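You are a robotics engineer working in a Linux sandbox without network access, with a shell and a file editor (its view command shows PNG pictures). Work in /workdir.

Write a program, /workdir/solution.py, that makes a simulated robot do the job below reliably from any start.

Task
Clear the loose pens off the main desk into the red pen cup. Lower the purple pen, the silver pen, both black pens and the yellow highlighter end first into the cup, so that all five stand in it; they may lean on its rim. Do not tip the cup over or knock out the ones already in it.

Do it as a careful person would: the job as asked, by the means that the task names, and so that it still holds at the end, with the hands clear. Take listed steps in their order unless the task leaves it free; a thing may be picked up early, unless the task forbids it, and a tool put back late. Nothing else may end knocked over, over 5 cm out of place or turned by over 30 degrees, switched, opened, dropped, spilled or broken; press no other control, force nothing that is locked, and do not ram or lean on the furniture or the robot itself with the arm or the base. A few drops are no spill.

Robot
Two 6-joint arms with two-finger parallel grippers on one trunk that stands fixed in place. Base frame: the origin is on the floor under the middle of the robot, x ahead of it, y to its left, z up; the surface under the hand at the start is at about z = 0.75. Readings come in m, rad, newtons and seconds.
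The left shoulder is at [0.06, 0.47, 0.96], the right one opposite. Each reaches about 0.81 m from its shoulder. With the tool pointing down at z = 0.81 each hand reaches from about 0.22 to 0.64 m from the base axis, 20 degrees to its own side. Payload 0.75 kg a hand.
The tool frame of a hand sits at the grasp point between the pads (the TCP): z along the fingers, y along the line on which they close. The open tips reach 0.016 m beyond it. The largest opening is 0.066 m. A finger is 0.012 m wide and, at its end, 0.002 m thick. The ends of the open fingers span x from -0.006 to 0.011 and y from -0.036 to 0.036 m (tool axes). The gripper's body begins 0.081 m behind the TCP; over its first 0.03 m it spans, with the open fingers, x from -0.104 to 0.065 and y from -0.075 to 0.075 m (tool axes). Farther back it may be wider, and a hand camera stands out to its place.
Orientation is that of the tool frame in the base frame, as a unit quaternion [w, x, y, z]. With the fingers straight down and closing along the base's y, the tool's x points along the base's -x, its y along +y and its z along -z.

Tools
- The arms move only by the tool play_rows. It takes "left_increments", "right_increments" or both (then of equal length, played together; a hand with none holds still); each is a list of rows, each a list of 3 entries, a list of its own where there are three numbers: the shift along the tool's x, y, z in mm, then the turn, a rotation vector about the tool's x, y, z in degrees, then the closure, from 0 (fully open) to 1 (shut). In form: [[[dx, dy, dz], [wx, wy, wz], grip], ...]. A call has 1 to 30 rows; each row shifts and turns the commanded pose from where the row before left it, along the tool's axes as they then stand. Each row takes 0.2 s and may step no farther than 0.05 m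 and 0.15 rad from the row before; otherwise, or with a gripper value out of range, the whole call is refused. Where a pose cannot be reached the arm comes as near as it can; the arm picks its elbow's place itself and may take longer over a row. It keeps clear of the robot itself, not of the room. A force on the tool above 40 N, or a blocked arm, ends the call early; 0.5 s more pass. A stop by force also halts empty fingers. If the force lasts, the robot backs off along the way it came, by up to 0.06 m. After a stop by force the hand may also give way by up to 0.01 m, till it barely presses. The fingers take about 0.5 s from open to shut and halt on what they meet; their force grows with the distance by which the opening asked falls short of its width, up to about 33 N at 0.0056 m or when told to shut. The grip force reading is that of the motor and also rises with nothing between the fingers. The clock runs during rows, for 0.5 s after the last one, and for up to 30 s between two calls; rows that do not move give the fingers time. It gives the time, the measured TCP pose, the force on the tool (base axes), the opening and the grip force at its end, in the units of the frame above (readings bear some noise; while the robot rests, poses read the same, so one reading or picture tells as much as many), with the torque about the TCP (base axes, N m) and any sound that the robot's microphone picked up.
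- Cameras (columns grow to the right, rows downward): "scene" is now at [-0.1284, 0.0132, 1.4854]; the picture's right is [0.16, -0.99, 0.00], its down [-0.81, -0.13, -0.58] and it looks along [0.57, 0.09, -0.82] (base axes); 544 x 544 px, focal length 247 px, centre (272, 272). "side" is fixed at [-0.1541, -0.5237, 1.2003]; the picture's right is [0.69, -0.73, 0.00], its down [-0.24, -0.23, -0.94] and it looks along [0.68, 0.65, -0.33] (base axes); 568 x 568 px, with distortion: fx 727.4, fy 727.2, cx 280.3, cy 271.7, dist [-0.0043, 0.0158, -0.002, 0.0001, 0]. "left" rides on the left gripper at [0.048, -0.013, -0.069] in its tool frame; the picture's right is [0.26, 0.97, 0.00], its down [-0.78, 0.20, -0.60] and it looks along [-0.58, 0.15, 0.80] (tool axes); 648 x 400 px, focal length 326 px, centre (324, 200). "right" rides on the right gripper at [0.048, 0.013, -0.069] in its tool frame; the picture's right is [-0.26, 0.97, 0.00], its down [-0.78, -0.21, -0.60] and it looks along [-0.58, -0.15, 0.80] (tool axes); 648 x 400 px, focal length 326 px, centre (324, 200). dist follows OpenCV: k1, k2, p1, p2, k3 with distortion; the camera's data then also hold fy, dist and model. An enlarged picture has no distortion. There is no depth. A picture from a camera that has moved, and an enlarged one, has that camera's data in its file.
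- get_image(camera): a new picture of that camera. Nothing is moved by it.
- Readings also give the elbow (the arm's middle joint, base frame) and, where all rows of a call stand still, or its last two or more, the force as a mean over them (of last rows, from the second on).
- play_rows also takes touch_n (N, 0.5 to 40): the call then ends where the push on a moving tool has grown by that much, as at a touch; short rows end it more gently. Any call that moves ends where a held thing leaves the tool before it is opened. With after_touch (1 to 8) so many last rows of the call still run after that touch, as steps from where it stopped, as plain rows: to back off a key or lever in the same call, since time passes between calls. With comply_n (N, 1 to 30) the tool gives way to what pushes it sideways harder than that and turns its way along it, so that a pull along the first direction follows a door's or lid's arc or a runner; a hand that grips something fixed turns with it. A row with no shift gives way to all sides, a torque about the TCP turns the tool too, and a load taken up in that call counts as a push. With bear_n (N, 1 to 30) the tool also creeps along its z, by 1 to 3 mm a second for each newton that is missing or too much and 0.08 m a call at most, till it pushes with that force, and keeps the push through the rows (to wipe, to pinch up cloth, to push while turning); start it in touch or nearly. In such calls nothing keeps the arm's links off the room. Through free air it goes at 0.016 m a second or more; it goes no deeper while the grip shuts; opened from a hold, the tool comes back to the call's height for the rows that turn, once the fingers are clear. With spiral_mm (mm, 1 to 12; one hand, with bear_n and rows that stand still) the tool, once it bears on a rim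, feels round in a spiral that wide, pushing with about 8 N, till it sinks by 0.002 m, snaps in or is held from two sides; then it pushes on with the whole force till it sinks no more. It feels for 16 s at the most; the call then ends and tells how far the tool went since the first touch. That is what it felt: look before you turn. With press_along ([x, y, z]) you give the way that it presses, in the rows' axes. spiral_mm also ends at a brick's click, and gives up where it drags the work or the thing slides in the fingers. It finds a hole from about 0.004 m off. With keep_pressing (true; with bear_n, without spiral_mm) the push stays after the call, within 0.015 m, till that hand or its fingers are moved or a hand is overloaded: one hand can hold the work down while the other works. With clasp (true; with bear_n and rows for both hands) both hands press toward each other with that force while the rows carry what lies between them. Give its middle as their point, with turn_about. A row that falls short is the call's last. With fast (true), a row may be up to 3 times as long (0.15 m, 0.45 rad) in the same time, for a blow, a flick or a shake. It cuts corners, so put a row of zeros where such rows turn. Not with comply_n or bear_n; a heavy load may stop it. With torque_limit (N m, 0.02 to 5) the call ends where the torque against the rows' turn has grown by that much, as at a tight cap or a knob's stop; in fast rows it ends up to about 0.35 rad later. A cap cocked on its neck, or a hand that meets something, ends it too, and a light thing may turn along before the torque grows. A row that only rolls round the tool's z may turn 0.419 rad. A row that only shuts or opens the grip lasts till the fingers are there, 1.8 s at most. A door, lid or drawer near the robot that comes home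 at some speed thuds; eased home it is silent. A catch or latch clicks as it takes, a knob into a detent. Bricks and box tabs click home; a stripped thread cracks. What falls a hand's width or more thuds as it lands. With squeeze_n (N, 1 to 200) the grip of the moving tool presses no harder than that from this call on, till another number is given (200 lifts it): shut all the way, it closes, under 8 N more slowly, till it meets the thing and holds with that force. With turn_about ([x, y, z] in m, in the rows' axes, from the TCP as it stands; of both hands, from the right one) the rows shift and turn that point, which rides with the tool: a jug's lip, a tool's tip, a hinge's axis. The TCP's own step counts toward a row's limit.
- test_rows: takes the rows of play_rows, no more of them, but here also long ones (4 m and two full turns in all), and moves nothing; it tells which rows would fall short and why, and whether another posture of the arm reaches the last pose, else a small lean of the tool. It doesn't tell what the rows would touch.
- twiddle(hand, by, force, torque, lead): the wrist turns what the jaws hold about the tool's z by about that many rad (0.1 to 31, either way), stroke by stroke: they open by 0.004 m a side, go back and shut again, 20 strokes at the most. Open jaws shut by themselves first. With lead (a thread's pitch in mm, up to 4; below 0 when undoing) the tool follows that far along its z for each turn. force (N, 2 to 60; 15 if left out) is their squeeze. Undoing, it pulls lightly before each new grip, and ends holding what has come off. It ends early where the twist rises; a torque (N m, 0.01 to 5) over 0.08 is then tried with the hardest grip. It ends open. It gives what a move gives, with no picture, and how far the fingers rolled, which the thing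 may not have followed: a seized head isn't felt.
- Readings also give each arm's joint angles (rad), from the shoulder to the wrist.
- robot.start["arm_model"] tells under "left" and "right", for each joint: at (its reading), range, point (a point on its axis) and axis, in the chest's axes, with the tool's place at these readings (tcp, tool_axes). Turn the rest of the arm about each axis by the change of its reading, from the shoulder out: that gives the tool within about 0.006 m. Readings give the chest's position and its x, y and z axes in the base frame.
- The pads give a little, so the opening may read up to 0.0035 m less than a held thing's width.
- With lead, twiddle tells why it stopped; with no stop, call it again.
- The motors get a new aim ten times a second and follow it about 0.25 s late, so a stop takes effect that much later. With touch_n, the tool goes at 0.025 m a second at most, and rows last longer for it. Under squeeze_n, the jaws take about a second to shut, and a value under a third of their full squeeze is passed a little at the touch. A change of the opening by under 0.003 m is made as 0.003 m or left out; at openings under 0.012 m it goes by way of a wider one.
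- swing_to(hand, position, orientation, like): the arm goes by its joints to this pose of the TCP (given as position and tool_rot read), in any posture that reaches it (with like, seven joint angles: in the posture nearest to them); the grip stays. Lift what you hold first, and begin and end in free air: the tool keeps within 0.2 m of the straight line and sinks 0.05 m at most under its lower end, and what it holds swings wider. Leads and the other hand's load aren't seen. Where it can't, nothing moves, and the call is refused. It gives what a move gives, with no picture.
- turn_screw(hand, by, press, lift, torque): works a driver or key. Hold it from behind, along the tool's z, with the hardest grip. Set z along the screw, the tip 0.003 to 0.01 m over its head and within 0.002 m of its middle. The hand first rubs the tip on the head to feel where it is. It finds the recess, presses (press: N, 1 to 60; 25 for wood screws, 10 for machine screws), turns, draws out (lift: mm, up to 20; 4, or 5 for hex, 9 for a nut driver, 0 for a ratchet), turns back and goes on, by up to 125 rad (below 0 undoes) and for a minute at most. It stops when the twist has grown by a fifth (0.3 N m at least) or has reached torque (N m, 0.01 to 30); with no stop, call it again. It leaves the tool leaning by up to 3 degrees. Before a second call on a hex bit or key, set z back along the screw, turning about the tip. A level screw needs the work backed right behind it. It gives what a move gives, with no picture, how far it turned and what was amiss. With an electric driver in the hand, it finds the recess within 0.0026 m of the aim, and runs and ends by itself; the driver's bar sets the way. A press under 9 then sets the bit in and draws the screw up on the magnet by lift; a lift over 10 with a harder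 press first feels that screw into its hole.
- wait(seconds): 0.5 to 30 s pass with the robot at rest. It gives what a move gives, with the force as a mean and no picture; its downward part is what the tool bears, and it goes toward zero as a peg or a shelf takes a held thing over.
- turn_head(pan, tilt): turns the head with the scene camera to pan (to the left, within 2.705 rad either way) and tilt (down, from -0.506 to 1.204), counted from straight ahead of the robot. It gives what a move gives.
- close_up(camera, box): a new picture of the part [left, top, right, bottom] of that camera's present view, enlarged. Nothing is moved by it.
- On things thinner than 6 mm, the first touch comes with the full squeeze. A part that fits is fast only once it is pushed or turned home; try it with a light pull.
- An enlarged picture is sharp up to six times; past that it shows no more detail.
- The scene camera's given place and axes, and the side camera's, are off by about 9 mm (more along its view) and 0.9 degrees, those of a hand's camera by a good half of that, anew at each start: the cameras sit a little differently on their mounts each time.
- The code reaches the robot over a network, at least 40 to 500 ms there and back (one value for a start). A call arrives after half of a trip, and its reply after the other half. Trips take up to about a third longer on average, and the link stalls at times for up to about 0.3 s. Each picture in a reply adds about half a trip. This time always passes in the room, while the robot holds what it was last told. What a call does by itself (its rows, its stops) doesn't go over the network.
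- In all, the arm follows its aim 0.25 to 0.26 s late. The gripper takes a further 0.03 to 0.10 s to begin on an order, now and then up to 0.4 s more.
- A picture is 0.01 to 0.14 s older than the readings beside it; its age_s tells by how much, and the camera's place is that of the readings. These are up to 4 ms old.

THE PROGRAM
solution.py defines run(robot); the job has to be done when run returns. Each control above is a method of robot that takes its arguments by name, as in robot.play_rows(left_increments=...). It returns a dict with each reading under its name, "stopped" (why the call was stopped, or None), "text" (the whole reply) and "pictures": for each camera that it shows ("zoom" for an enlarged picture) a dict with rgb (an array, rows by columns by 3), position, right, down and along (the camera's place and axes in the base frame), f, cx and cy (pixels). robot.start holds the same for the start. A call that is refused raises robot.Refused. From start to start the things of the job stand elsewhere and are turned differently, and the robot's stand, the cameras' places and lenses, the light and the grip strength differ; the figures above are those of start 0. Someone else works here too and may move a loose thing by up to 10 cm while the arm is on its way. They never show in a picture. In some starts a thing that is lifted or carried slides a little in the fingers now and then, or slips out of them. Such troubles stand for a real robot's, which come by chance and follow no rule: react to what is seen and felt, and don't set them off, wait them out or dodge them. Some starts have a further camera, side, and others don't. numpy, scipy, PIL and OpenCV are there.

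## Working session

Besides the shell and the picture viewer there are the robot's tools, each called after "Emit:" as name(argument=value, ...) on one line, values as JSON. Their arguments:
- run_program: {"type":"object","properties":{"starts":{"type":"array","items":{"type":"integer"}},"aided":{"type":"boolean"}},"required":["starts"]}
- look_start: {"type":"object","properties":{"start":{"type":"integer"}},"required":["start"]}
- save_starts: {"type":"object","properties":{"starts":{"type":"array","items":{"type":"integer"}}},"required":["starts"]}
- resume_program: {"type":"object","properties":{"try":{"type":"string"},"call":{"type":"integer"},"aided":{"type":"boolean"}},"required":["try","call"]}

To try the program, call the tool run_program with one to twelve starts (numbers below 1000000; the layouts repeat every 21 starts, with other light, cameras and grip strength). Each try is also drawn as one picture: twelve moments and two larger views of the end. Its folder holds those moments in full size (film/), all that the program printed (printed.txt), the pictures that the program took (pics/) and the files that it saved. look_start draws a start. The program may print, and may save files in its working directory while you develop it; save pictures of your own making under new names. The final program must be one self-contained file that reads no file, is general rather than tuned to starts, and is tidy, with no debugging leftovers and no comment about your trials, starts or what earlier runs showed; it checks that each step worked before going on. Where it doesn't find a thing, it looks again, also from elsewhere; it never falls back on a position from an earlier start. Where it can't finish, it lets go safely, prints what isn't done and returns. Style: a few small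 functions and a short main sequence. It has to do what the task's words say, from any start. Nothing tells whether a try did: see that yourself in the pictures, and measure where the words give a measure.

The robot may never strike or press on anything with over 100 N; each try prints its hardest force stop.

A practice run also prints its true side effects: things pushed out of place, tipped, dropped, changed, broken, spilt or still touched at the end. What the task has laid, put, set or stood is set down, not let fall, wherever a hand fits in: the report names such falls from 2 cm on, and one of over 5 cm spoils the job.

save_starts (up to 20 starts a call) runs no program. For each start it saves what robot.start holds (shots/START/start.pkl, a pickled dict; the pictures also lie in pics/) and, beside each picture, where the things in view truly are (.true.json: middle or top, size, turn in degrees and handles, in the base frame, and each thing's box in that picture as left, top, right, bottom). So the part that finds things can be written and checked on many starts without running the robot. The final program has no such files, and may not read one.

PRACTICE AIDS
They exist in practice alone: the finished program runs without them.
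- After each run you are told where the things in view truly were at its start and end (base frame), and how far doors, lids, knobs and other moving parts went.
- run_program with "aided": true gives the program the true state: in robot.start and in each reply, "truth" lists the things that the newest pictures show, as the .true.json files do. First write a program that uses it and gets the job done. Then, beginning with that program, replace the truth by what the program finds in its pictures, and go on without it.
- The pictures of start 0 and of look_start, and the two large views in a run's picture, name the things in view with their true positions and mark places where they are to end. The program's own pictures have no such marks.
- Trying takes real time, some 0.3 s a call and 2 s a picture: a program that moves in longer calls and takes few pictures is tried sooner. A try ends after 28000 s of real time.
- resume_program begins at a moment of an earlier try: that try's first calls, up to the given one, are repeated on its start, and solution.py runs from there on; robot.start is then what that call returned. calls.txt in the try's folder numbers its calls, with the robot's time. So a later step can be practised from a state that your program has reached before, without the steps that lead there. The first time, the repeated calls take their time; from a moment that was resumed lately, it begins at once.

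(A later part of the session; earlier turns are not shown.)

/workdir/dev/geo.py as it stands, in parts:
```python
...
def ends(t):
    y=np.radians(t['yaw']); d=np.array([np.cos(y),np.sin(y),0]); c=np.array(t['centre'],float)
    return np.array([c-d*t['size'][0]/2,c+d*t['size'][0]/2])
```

View /workdir/runs/022_start245/film.png

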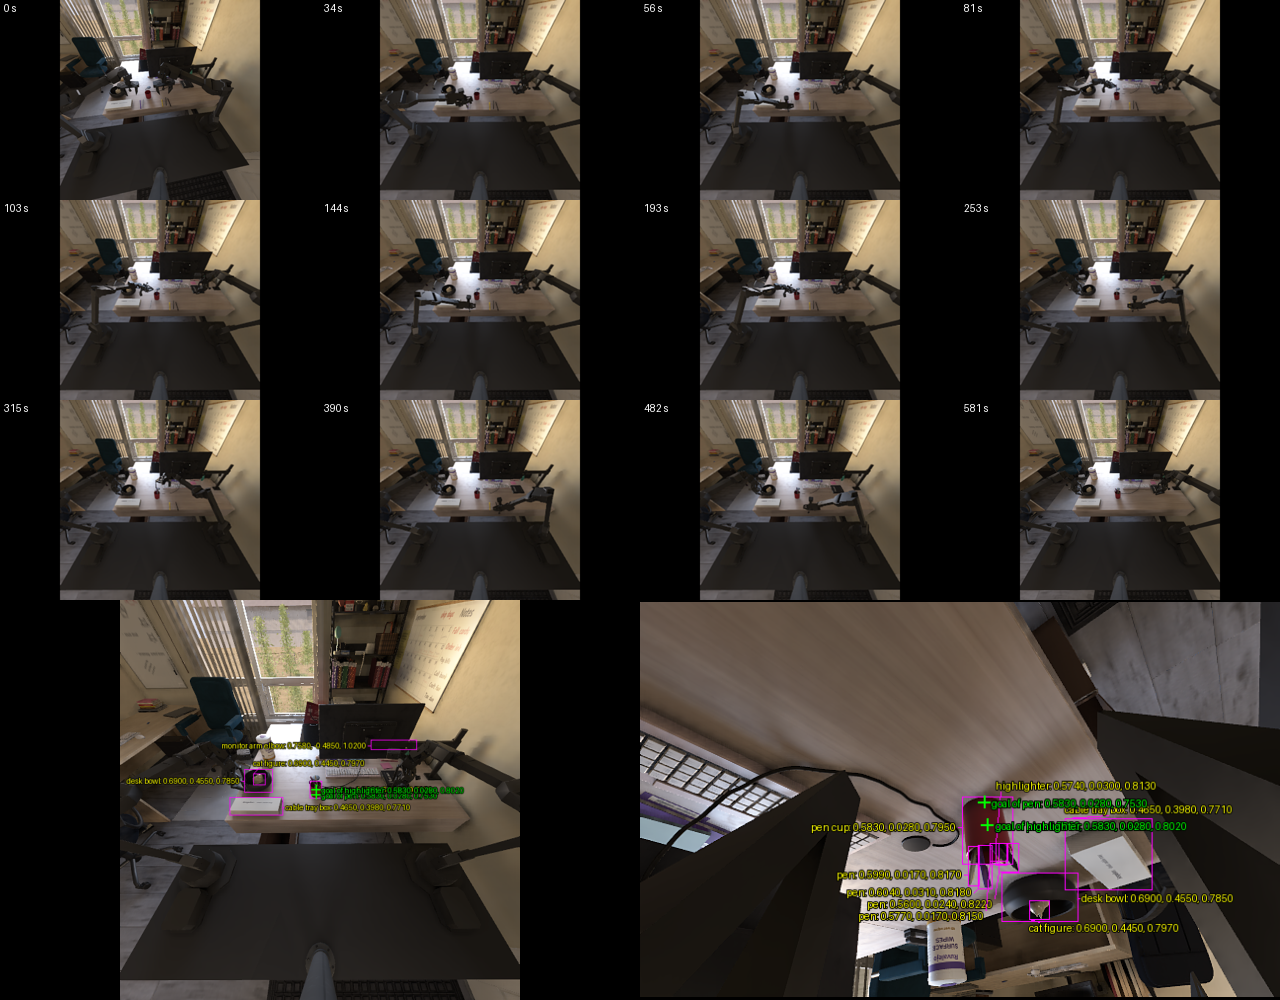

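Emit:
run_program(starts=[248,249,250,251,252,253,254,255,256])

```text
start 248: the program ran to its end; ended at 498 s after 310 calls; force stops 0; side effects: none; picture: runs/023_start248/film.png
truly, at the start (base frame, m): pen middle [0.41, 0.13, 0.755], turned 0.0 degrees; red pen cup top [0.525, -0.024, 0.753], turned 124.0 degrees; pen middle [0.46, 0.088, 0.755], turned -10.0 degrees; pen middle [0.402, -0.202, 0.755], turned -176.0 degrees; pen cup middle [0.525, -0.024, 0.795], turned 124.0 degrees; pen middle [0.38, -0.25, 0.755], turned -15.0 degrees; highlighter middle [0.353, -0.097, 0.757], turned 65.0 degrees; cable tray box middle [0.415, 0.348, 0.771], turned -91.0 degrees; monitor lead middle [0.665, -0.207, 0.782]
truly, at the end (base frame, m): pen middle [0.522, -0.04, 0.817], turned 17.0 degrees; red pen cup top [0.528, -0.024, 0.753], turned 124.0 degrees; pen middle [0.541, -0.01, 0.817], turned 178.0 degrees; pen middle [0.513, -0.011, 0.817], turned 85.0 degrees; pen cup middle [0.528, -0.024, 0.795], turned 124.0 degrees; pen middle [0.523, -0.012, 0.815], turned -96.0 degrees; highlighter middle [0.538, -0.023, 0.814], turned -115.0 degrees; cable tray box middle [0.415, 0.348, 0.771], turned -91.0 degrees; cat figure middle [0.64, 0.395, 0.797], turned -90.0 degrees; desk bowl middle [0.64, 0.405, 0.785], turned -90.0 degrees; monitor arm elbow middle [0.708, -0.535, 1.02], turned to 0.0 degrees (shut -30.0, open 20.0); monitor lead middle [0.665, -0.207, 0.782]; desk monitor middle [0.817, -0.369, 1.023], turned to 0.0 degrees (shut -25.0, open 25.0)
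truly, parts that move: monitor arm elbow turns from -30 (shut) to 20 (open) degrees: 0 at the start, 0 to 0 on the way, 0 at the end; desk monitor turns from -25 (shut) to 25 (open) degrees: 0 at the start, 0 to 0 on the way, 0 at the end
All five pens stand in the cup.

start 249: the program ran to its end; ended at 524 s after 293 calls; force stops 0; side effects: none; picture: runs/023_start249/film.png
truly, at the start (base frame, m): pen middle [0.535, 0.132, 0.755], turned -45.0 degrees; red pen cup top [0.513, -0.007, 0.753], turned -157.0 degrees; pen middle [0.5, 0.06, 0.755], turned 0.0 degrees; pen middle [0.51, -0.2, 0.755], turned 0.0 degrees; pen cup middle [0.513, -0.007, 0.795], turned -157.0 degrees; pen middle [0.55, -0.242, 0.755], turned -180.0 degrees; highlighter middle [0.487, -0.126, 0.757], turned 120.0 degrees
truly, at the end (base frame, m): pen middle [0.543, -0.008, 0.824], turned -172.0 degrees; red pen cup top [0.516, -0.008, 0.753], turned -156.0 degrees; pen middle [0.53, -0.022, 0.818], turned -166.0 degrees; pen middle [0.514, 0.014, 0.821], turned -67.0 degrees; pen cup middle [0.516, -0.008, 0.795], turned -156.0 degrees; pen middle [0.526, 0.001, 0.815], turned 80.0 degrees; highlighter middle [0.513, -0.002, 0.813], turned -106.0 degrees; cable tray box middle [0.515, 0.348, 0.771], turned -91.0 degrees; cat figure middle [0.74, 0.395, 0.797], turned -90.0 degrees
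truly, parts that move: desk monitor turns from -25 (shut) to 25 (open) degrees: 0 at the start, 0 to 0 on the way, 0 at the end; monitor arm elbow turns from -30 (shut) to 20 (open) degrees: 0 at the start, 0 to 0 on the way, 0 at the end
All five pens stand in the cup.

start 250: the program ran to its end; ended at 659 s after 370 calls; force stops 0; side effects: none; picture: runs/023_start250/film.png
truly, at the start (base frame, m): pen middle [0.562, 0.242, 0.755], turned 91.0 degrees; red pen cup top [0.568, 0.041, 0.753], turned -165.0 degrees; pen middle [0.427, 0.105, 0.755], turned -132.0 degrees; pen middle [0.441, -0.159, 0.755], turned 147.0 degrees; pen cup middle [0.568, 0.041, 0.795], turned -165.0 degrees; pen middle [0.445, -0.225, 0.755], turned 2.0 degrees; highlighter middle [0.496, -0.072, 0.757], turned 169.0 degrees; cable tray box middle [0.465, 0.398, 0.771], turned -91.0 degrees; monitor lead middle [0.715, -0.157, 0.782]
truly, at the end (base frame, m): pen middle [0.593, 0.032, 0.821], turned 143.0 degrees; red pen cup top [0.571, 0.019, 0.753], turned -159.0 degrees; pen middle [0.587, 0.001, 0.82], turned 15.0 degrees; pen middle [0.566, 0.003, 0.816], turned -153.0 degrees; pen cup middle [0.571, 0.019, 0.795], turned -159.0 degrees; pen middle [0.549, 0.011, 0.821], turned 43.0 degrees; highlighter middle [0.58, 0.025, 0.814], turned -34.0 degrees; cable tray box middle [0.465, 0.398, 0.771], turned -91.0 degrees; monitor arm elbow middle [0.758, -0.485, 1.02], turned to 0.0 degrees (shut -30.0, open 20.0); cat figure middle [0.69, 0.445, 0.797], turned -90.0 degrees; desk bowl middle [0.69, 0.455, 0.785], turned -90.0 degrees
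truly, parts that move: monitor arm elbow turns from -30 (shut) to 20 (open) degrees: 0 at the start, 0 to 0 on the way, 0 at the end; desk monitor turns from -25 (shut) to 25 (open) degrees: 0 at the start, 0 to 0 on the way, 0 at the end
silver: stopped in row 10 (left hand): the held thing left the tool; the commanded pose is now the measured one
All five pens stand in the cup.

start 251: the program ran to its end; ended at 583 s after 326 calls; force stops 0; side effects: none; picture: runs/023_start251/film.png
truly, at the start (base frame, m): pen middle [0.384, 0.108, 0.755], turned -16.0 degrees; red pen cup top [0.423, -0.039, 0.753], turned -139.0 degrees; pen middle [0.399, 0.055, 0.755], turned 175.0 degrees; pen middle [0.385, -0.204, 0.755], turned -176.0 degrees; pen cup middle [0.423, -0.039, 0.795], turned -139.0 degrees; pen middle [0.509, -0.301, 0.755], turned 151.0 degrees; highlighter middle [0.487, -0.143, 0.757], turned 174.0 degrees; monitor arm elbow middle [0.708, -0.535, 1.02], turned to 0.0 degrees (shut -30.0, open 20.0); cable tray box middle [0.415, 0.348, 0.771], turned -91.0 degrees; monitor lead middle [0.665, -0.207, 0.782]; desk monitor middle [0.817, -0.369, 1.023], turned to 0.0 degrees (shut -25.0, open 25.0)
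truly, at the end (base frame, m): pen middle [0.448, -0.055, 0.82], turned -143.0 degrees; red pen cup top [0.426, -0.044, 0.753], turned -138.0 degrees; pen middle [0.436, -0.033, 0.816], turned 4.0 degrees; pen middle [0.439, -0.051, 0.819], turned 39.0 degrees; pen cup middle [0.426, -0.044, 0.795], turned -138.0 degrees; pen middle [0.418, -0.028, 0.817], turned 67.0 degrees; highlighter middle [0.427, -0.044, 0.814], turned 48.0 degrees; cable tray box middle [0.415, 0.348, 0.771], turned -91.0 degrees; cat figure middle [0.64, 0.395, 0.797], turned -90.0 degrees; desk bowl middle [0.64, 0.405, 0.785], turned -90.0 degrees; monitor arm elbow middle [0.708, -0.535, 1.02], turned to 0.0 degrees (shut -30.0, open 20.0); monitor lead middle [0.665, -0.207, 0.782]; desk monitor middle [0.817, -0.369, 1.023], turned to 0.0 degrees (shut -25.0, open 25.0)
truly, parts that move: monitor arm elbow turns from -30 (shut) to 20 (open) degrees: 0 at the start, 0 to 0 on the way, 0 at the end; desk monitor turns from -25 (shut) to 25 (open) degrees: 0 at the start, 0 to 0 on the way, 0 at the end
silver: the pen is not where it was
All five pens stand in the cup.

start 252: the program ran to its end; ended at 601 s after 320 calls; force stops 0; side effects: none; picture: runs/023_start252/film.png
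truly, at the start (base frame, m): pen middle [0.49, 0.186, 0.755], turned -154.0 degrees; red pen cup top [0.543, 0.026, 0.753], turned 44.0 degrees; pen middle [0.45, 0.11, 0.755], turned 0.0 degrees; pen middle [0.478, -0.154, 0.755], turned -6.0 degrees; pen cup middle [0.543, 0.026, 0.795], turned 44.0 degrees; pen middle [0.435, -0.215, 0.755], turned 165.0 degrees; highlighter middle [0.392, -0.06, 0.757], turned 107.0 degrees; monitor lead middle [0.715, -0.157, 0.782]
truly, at the end (base frame, m): pen middle [0.537, 0.011, 0.817], turned -30.0 degrees; red pen cup top [0.534, 0.029, 0.753], turned 49.0 degrees; pen middle [0.549, 0.019, 0.817], turned -160.0 degrees; pen middle [0.522, 0.028, 0.814], turned -11.0 degrees; pen cup middle [0.534, 0.029, 0.795], turned 49.0 degrees; pen middle [0.515, 0.038, 0.82], turned 150.0 degrees; highlighter middle [0.537, 0.039, 0.814], turned 103.0 degrees; cable tray box middle [0.465, 0.398, 0.771], turned -91.0 degrees; monitor arm elbow middle [0.758, -0.485, 1.02], turned to 0.0 degrees (shut -30.0, open 20.0); cat figure middle [0.69, 0.445, 0.797], turned -90.0 degrees; desk bowl middle [0.69, 0.455, 0.785], turned -90.0 degrees
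truly, parts that move: monitor arm elbow turns from -30 (shut) to 20 (open) degrees: 0 at the start, 0 to 0 on the way, 0 at the end; desk monitor turns from -25 (shut) to 25 (open) degrees: 0 at the start, 0 to 0 on the way, 0 at the end
All five pens stand in the cup.

start 253: the program ran to its end; ended at 514 s after 297 calls; force stops 0; side effects: none; picture: runs/023_start253/film.png
truly, at the start (base frame, m): pen middle [0.436, 0.142, 0.755], turned -171.0 degrees; red pen cup top [0.528, 0.015, 0.753], turned 149.0 degrees; pen middle [0.501, 0.103, 0.755], turned 2.0 degrees; pen middle [0.451, -0.141, 0.755], turned 178.0 degrees; pen cup middle [0.528, 0.015, 0.795], turned 149.0 degrees; pen middle [0.424, -0.219, 0.755], turned -171.0 degrees; highlighter middle [0.409, -0.061, 0.757], turned 34.0 degrees; cable tray box middle [0.465, 0.398, 0.771], turned -91.0 degrees
truly, at the end (base frame, m): pen middle [0.545, 0.03, 0.817], turned -9.0 degrees; red pen cup top [0.531, 0.017, 0.753], turned 148.0 degrees; pen middle [0.551, 0.02, 0.82], turned 161.0 degrees; pen middle [0.53, 0.028, 0.814], turned 108.0 degrees; pen cup middle [0.531, 0.017, 0.795], turned 148.0 degrees; pen middle [0.548, -0.002, 0.821], turned 18.0 degrees; highlighter middle [0.524, 0.014, 0.814], turned -103.0 degrees; cable tray box middle [0.465, 0.398, 0.771], turned -91.0 degrees; monitor arm elbow middle [0.758, -0.485, 1.02], turned to 0.0 degrees (shut -30.0, open 20.0); cat figure middle [0.69, 0.445, 0.797], turned -90.0 degrees; desk bowl middle [0.69, 0.455, 0.785], turned -90.0 degrees
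truly, parts that move: monitor arm elbow turns from -30 (shut) to 20 (open) degrees: 0 at the start, 0 to 0 on the way, 0 at the end; desk monitor turns from -25 (shut) to 25 (open) degrees: 0 at the start, 0 to 0 on the way, 0 at the end
All five pens stand in the cup.

start 254: the program ran to its end; ended at 597 s after 361 calls; force stops 0; side effects: none; picture: runs/023_start254/film.png
truly, at the start (base frame, m): pen middle [0.642, 0.196, 0.755], turned -4.0 degrees; red pen cup top [0.544, 0.029, 0.753], turned -50.0 degrees; pen middle [0.476, 0.125, 0.755], turned 4.0 degrees; pen middle [0.615, -0.175, 0.755], turned -174.0 degrees; pen cup middle [0.544, 0.029, 0.795], turned -50.0 degrees; pen middle [0.603, -0.223, 0.755], turned -7.0 degrees; highlighter middle [0.57, -0.08, 0.757], turned -143.0 degrees; cable tray box middle [0.515, 0.398, 0.771], turned -91.0 degrees
truly, at the end (base frame, m): pen middle [0.543, 0.046, 0.817], turned -52.0 degrees; red pen cup top [0.538, 0.029, 0.753], turned -46.0 degrees; pen middle [0.522, 0.022, 0.817], turned 74.0 degrees; pen middle [0.536, 0.003, 0.822], turned -152.0 degrees; pen cup middle [0.538, 0.029, 0.795], turned -46.0 degrees; pen middle [0.529, 0.049, 0.821], turned -49.0 degrees; highlighter middle [0.535, 0.034, 0.813], turned 115.0 degrees; cable tray box middle [0.515, 0.398, 0.771], turned -91.0 degrees
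truly, parts that move: monitor arm elbow turns from -30 (shut) to 20 (open) degrees: 0 at the start, 0 to 0 on the way, 0 at the end; desk monitor turns from -25 (shut) to 25 (open) degrees: 0 at the start, 0 to 0 on the way, 0 at the end
black: stopped in row 8 (right hand): the held thing left the tool; the commanded pose is now the measured one
All five pens stand in the cup.

start 255: the program ran to its end; ended at 551 s after 300 calls; force stops 0; side effects: none; picture: runs/023_start255/film.png
truly, at the start (base frame, m): pen middle [0.487, 0.202, 0.755], turned 164.0 degrees; red pen cup top [0.466, 0.036, 0.753], turned -11.0 degrees; pen middle [0.481, 0.112, 0.755], turned -177.0 degrees; pen middle [0.478, -0.147, 0.755], turned 151.0 degrees; pen cup middle [0.466, 0.036, 0.795], turned -11.0 degrees; pen middle [0.475, -0.233, 0.755], turned -175.0 degrees; highlighter middle [0.48, -0.071, 0.757], turned -11.0 degrees
truly, at the end (base frame, m): pen middle [0.48, 0.05, 0.816], turned 19.0 degrees; red pen cup top [0.474, 0.035, 0.753], turned -6.0 degrees; pen middle [0.488, 0.043, 0.817], turned 15.0 degrees; pen middle [0.466, 0.047, 0.815], turned 81.0 degrees; pen cup middle [0.474, 0.035, 0.795], turned -6.0 degrees; pen middle [0.457, 0.049, 0.819], turned 80.0 degrees; highlighter middle [0.475, 0.033, 0.814], turned -79.0 degrees; cable tray box middle [0.465, 0.399, 0.771], turned -91.0 degrees; monitor arm elbow middle [0.758, -0.485, 1.02], turned to 0.0 degrees (shut -30.0, open 20.0); cat figure middle [0.69, 0.445, 0.797], turned -90.0 degrees; desk bowl middle [0.69, 0.455, 0.785], turned -90.0 degrees
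truly, parts that move: monitor arm elbow turns from -30 (shut) to 20 (open) degrees: 0 at the start, 0 to 0 on the way, 0 at the end; desk monitor turns from -25 (shut) to 25 (open) degrees: 0 at the start, 0 to 0 on the way, 0 at the end
All five pens stand in the cup.

start 256: the program ran to its end; ended at 719 s after 335 calls; force stops 0; side effects: none; picture: runs/023_start256/film.png
truly, at the start (base frame, m): pen middle [0.518, 0.114, 0.755], turned 108.0 degrees; red pen cup top [0.446, -0.021, 0.753], turned -150.0 degrees; pen middle [0.411, 0.078, 0.755], turned -154.0 degrees; pen middle [0.424, -0.195, 0.755], turned -9.0 degrees; pen cup middle [0.446, -0.021, 0.795], turned -150.0 degrees; pen middle [0.395, -0.258, 0.755], turned -162.0 degrees; highlighter middle [0.382, -0.123, 0.757], turned 21.0 degrees; cable tray box middle [0.415, 0.348, 0.771], turned -91.0 degrees; monitor lead middle [0.665, -0.207, 0.782]
truly, at the end (base frame, m): pen middle [0.479, -0.016, 0.822], turned 8.0 degrees; red pen cup top [0.456, -0.018, 0.753], turned -151.0 degrees; pen middle [0.466, -0.003, 0.816], turned 8.0 degrees; pen middle [0.469, -0.02, 0.819], turned -120.0 degrees; pen cup middle [0.456, -0.018, 0.795], turned -151.0 degrees; pen middle [0.45, 0.0, 0.818], turned 54.0 degrees; highlighter middle [0.454, -0.014, 0.81], turned -124.0 degrees; cable tray box middle [0.415, 0.348, 0.771], turned -91.0 degrees; cat figure middle [0.64, 0.395, 0.797], turned -90.0 degrees; desk bowl middle [0.64, 0.405, 0.785], turned -90.0 degrees; monitor arm elbow middle [0.708, -0.535, 1.02], turned to 0.0 degrees (shut -30.0, open 20.0); monitor lead middle [0.665, -0.207, 0.782]; desk monitor middle [0.817, -0.369, 1.023], turned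 to 0.0 degrees (shut -25.0, open 25.0)
truly, parts that move: monitor arm elbow turns from -30 (shut) to 20 (open) degrees: 0 at the start, 0 to 0 on the way, 0 at the end; desk monitor turns from -25 (shut) to 25 (open) degrees: 0 at the start, 0 to 0 on the way, 0 at the end
yellow: the pen is not where it was
All five pens stand in the cup.
```

```bash
cd /workdir && for r in runs/02[23]_*; do md5sum < $r/solution.py; done | sort | uniq -c; md5sum solution.py; echo slips $(cat runs/02[23]_*/printed.txt | grep -c 'left the tool') in $(grep -l 'left the tool' runs/02[23]_*/printed.txt | wc -l) tries; echo notwhere $(cat runs/02[23]_*/printed.txt | grep -c 'not where'); echo reach $(cat runs/02[23]_*/printed.txt | grep -c 'out of reach'); python3 - <<'EOF'
import glob,cv2,numpy as np
T=[]
for r in sorted(glob.glob('runs/02[23]_*')):
    f=sorted(glob.glob(r+'/pics/*_zoom.png'))[-3]; im=cv2.imread(f); h,w=im.shape[:2]
    im=cv2.resize(im[int(h*.36):int(h*.84),int(w*.32):int(w*.68)],(210,280),interpolation=cv2.INTER_CUBIC)
    im=np.uint8(255*(im/255)**0.7); cv2.putText(im,r[-3:],(4,16),0,0.55,(255,255,0),2); T.append(im)
cv2.imwrite('v/ends.png',np.vstack([np.hstack(T[i:i+7]) for i in(0,7,14)]))
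EOF
```

```text
     21 c693d8717741a3dc4eb7b63d51976b27  -
c693d8717741a3dc4eb7b63d51976b27  solution.py
slips 6 in 5 tries
notwhere 8
reach 1
```

View /workdir/v/ends.png

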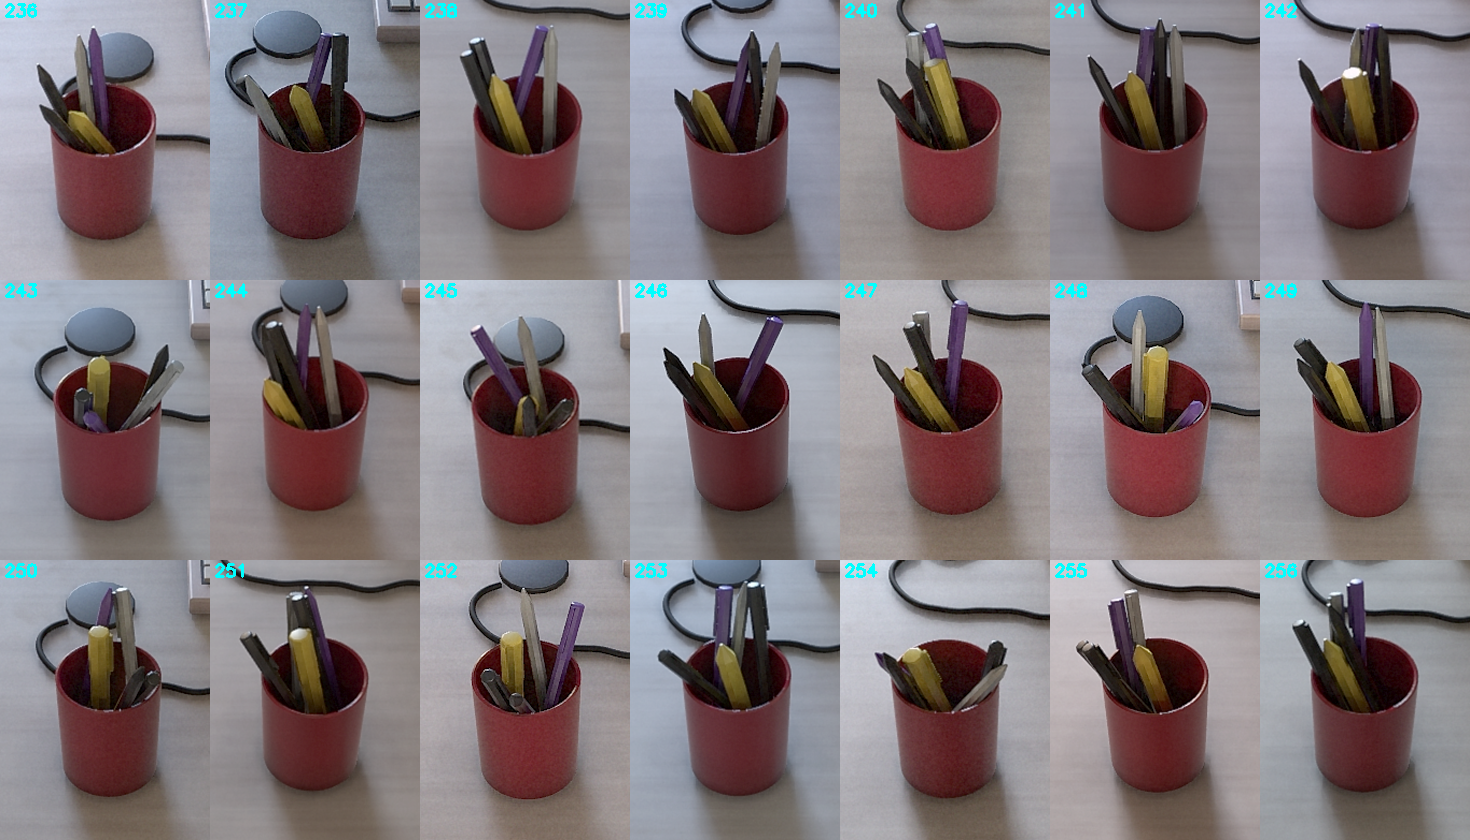

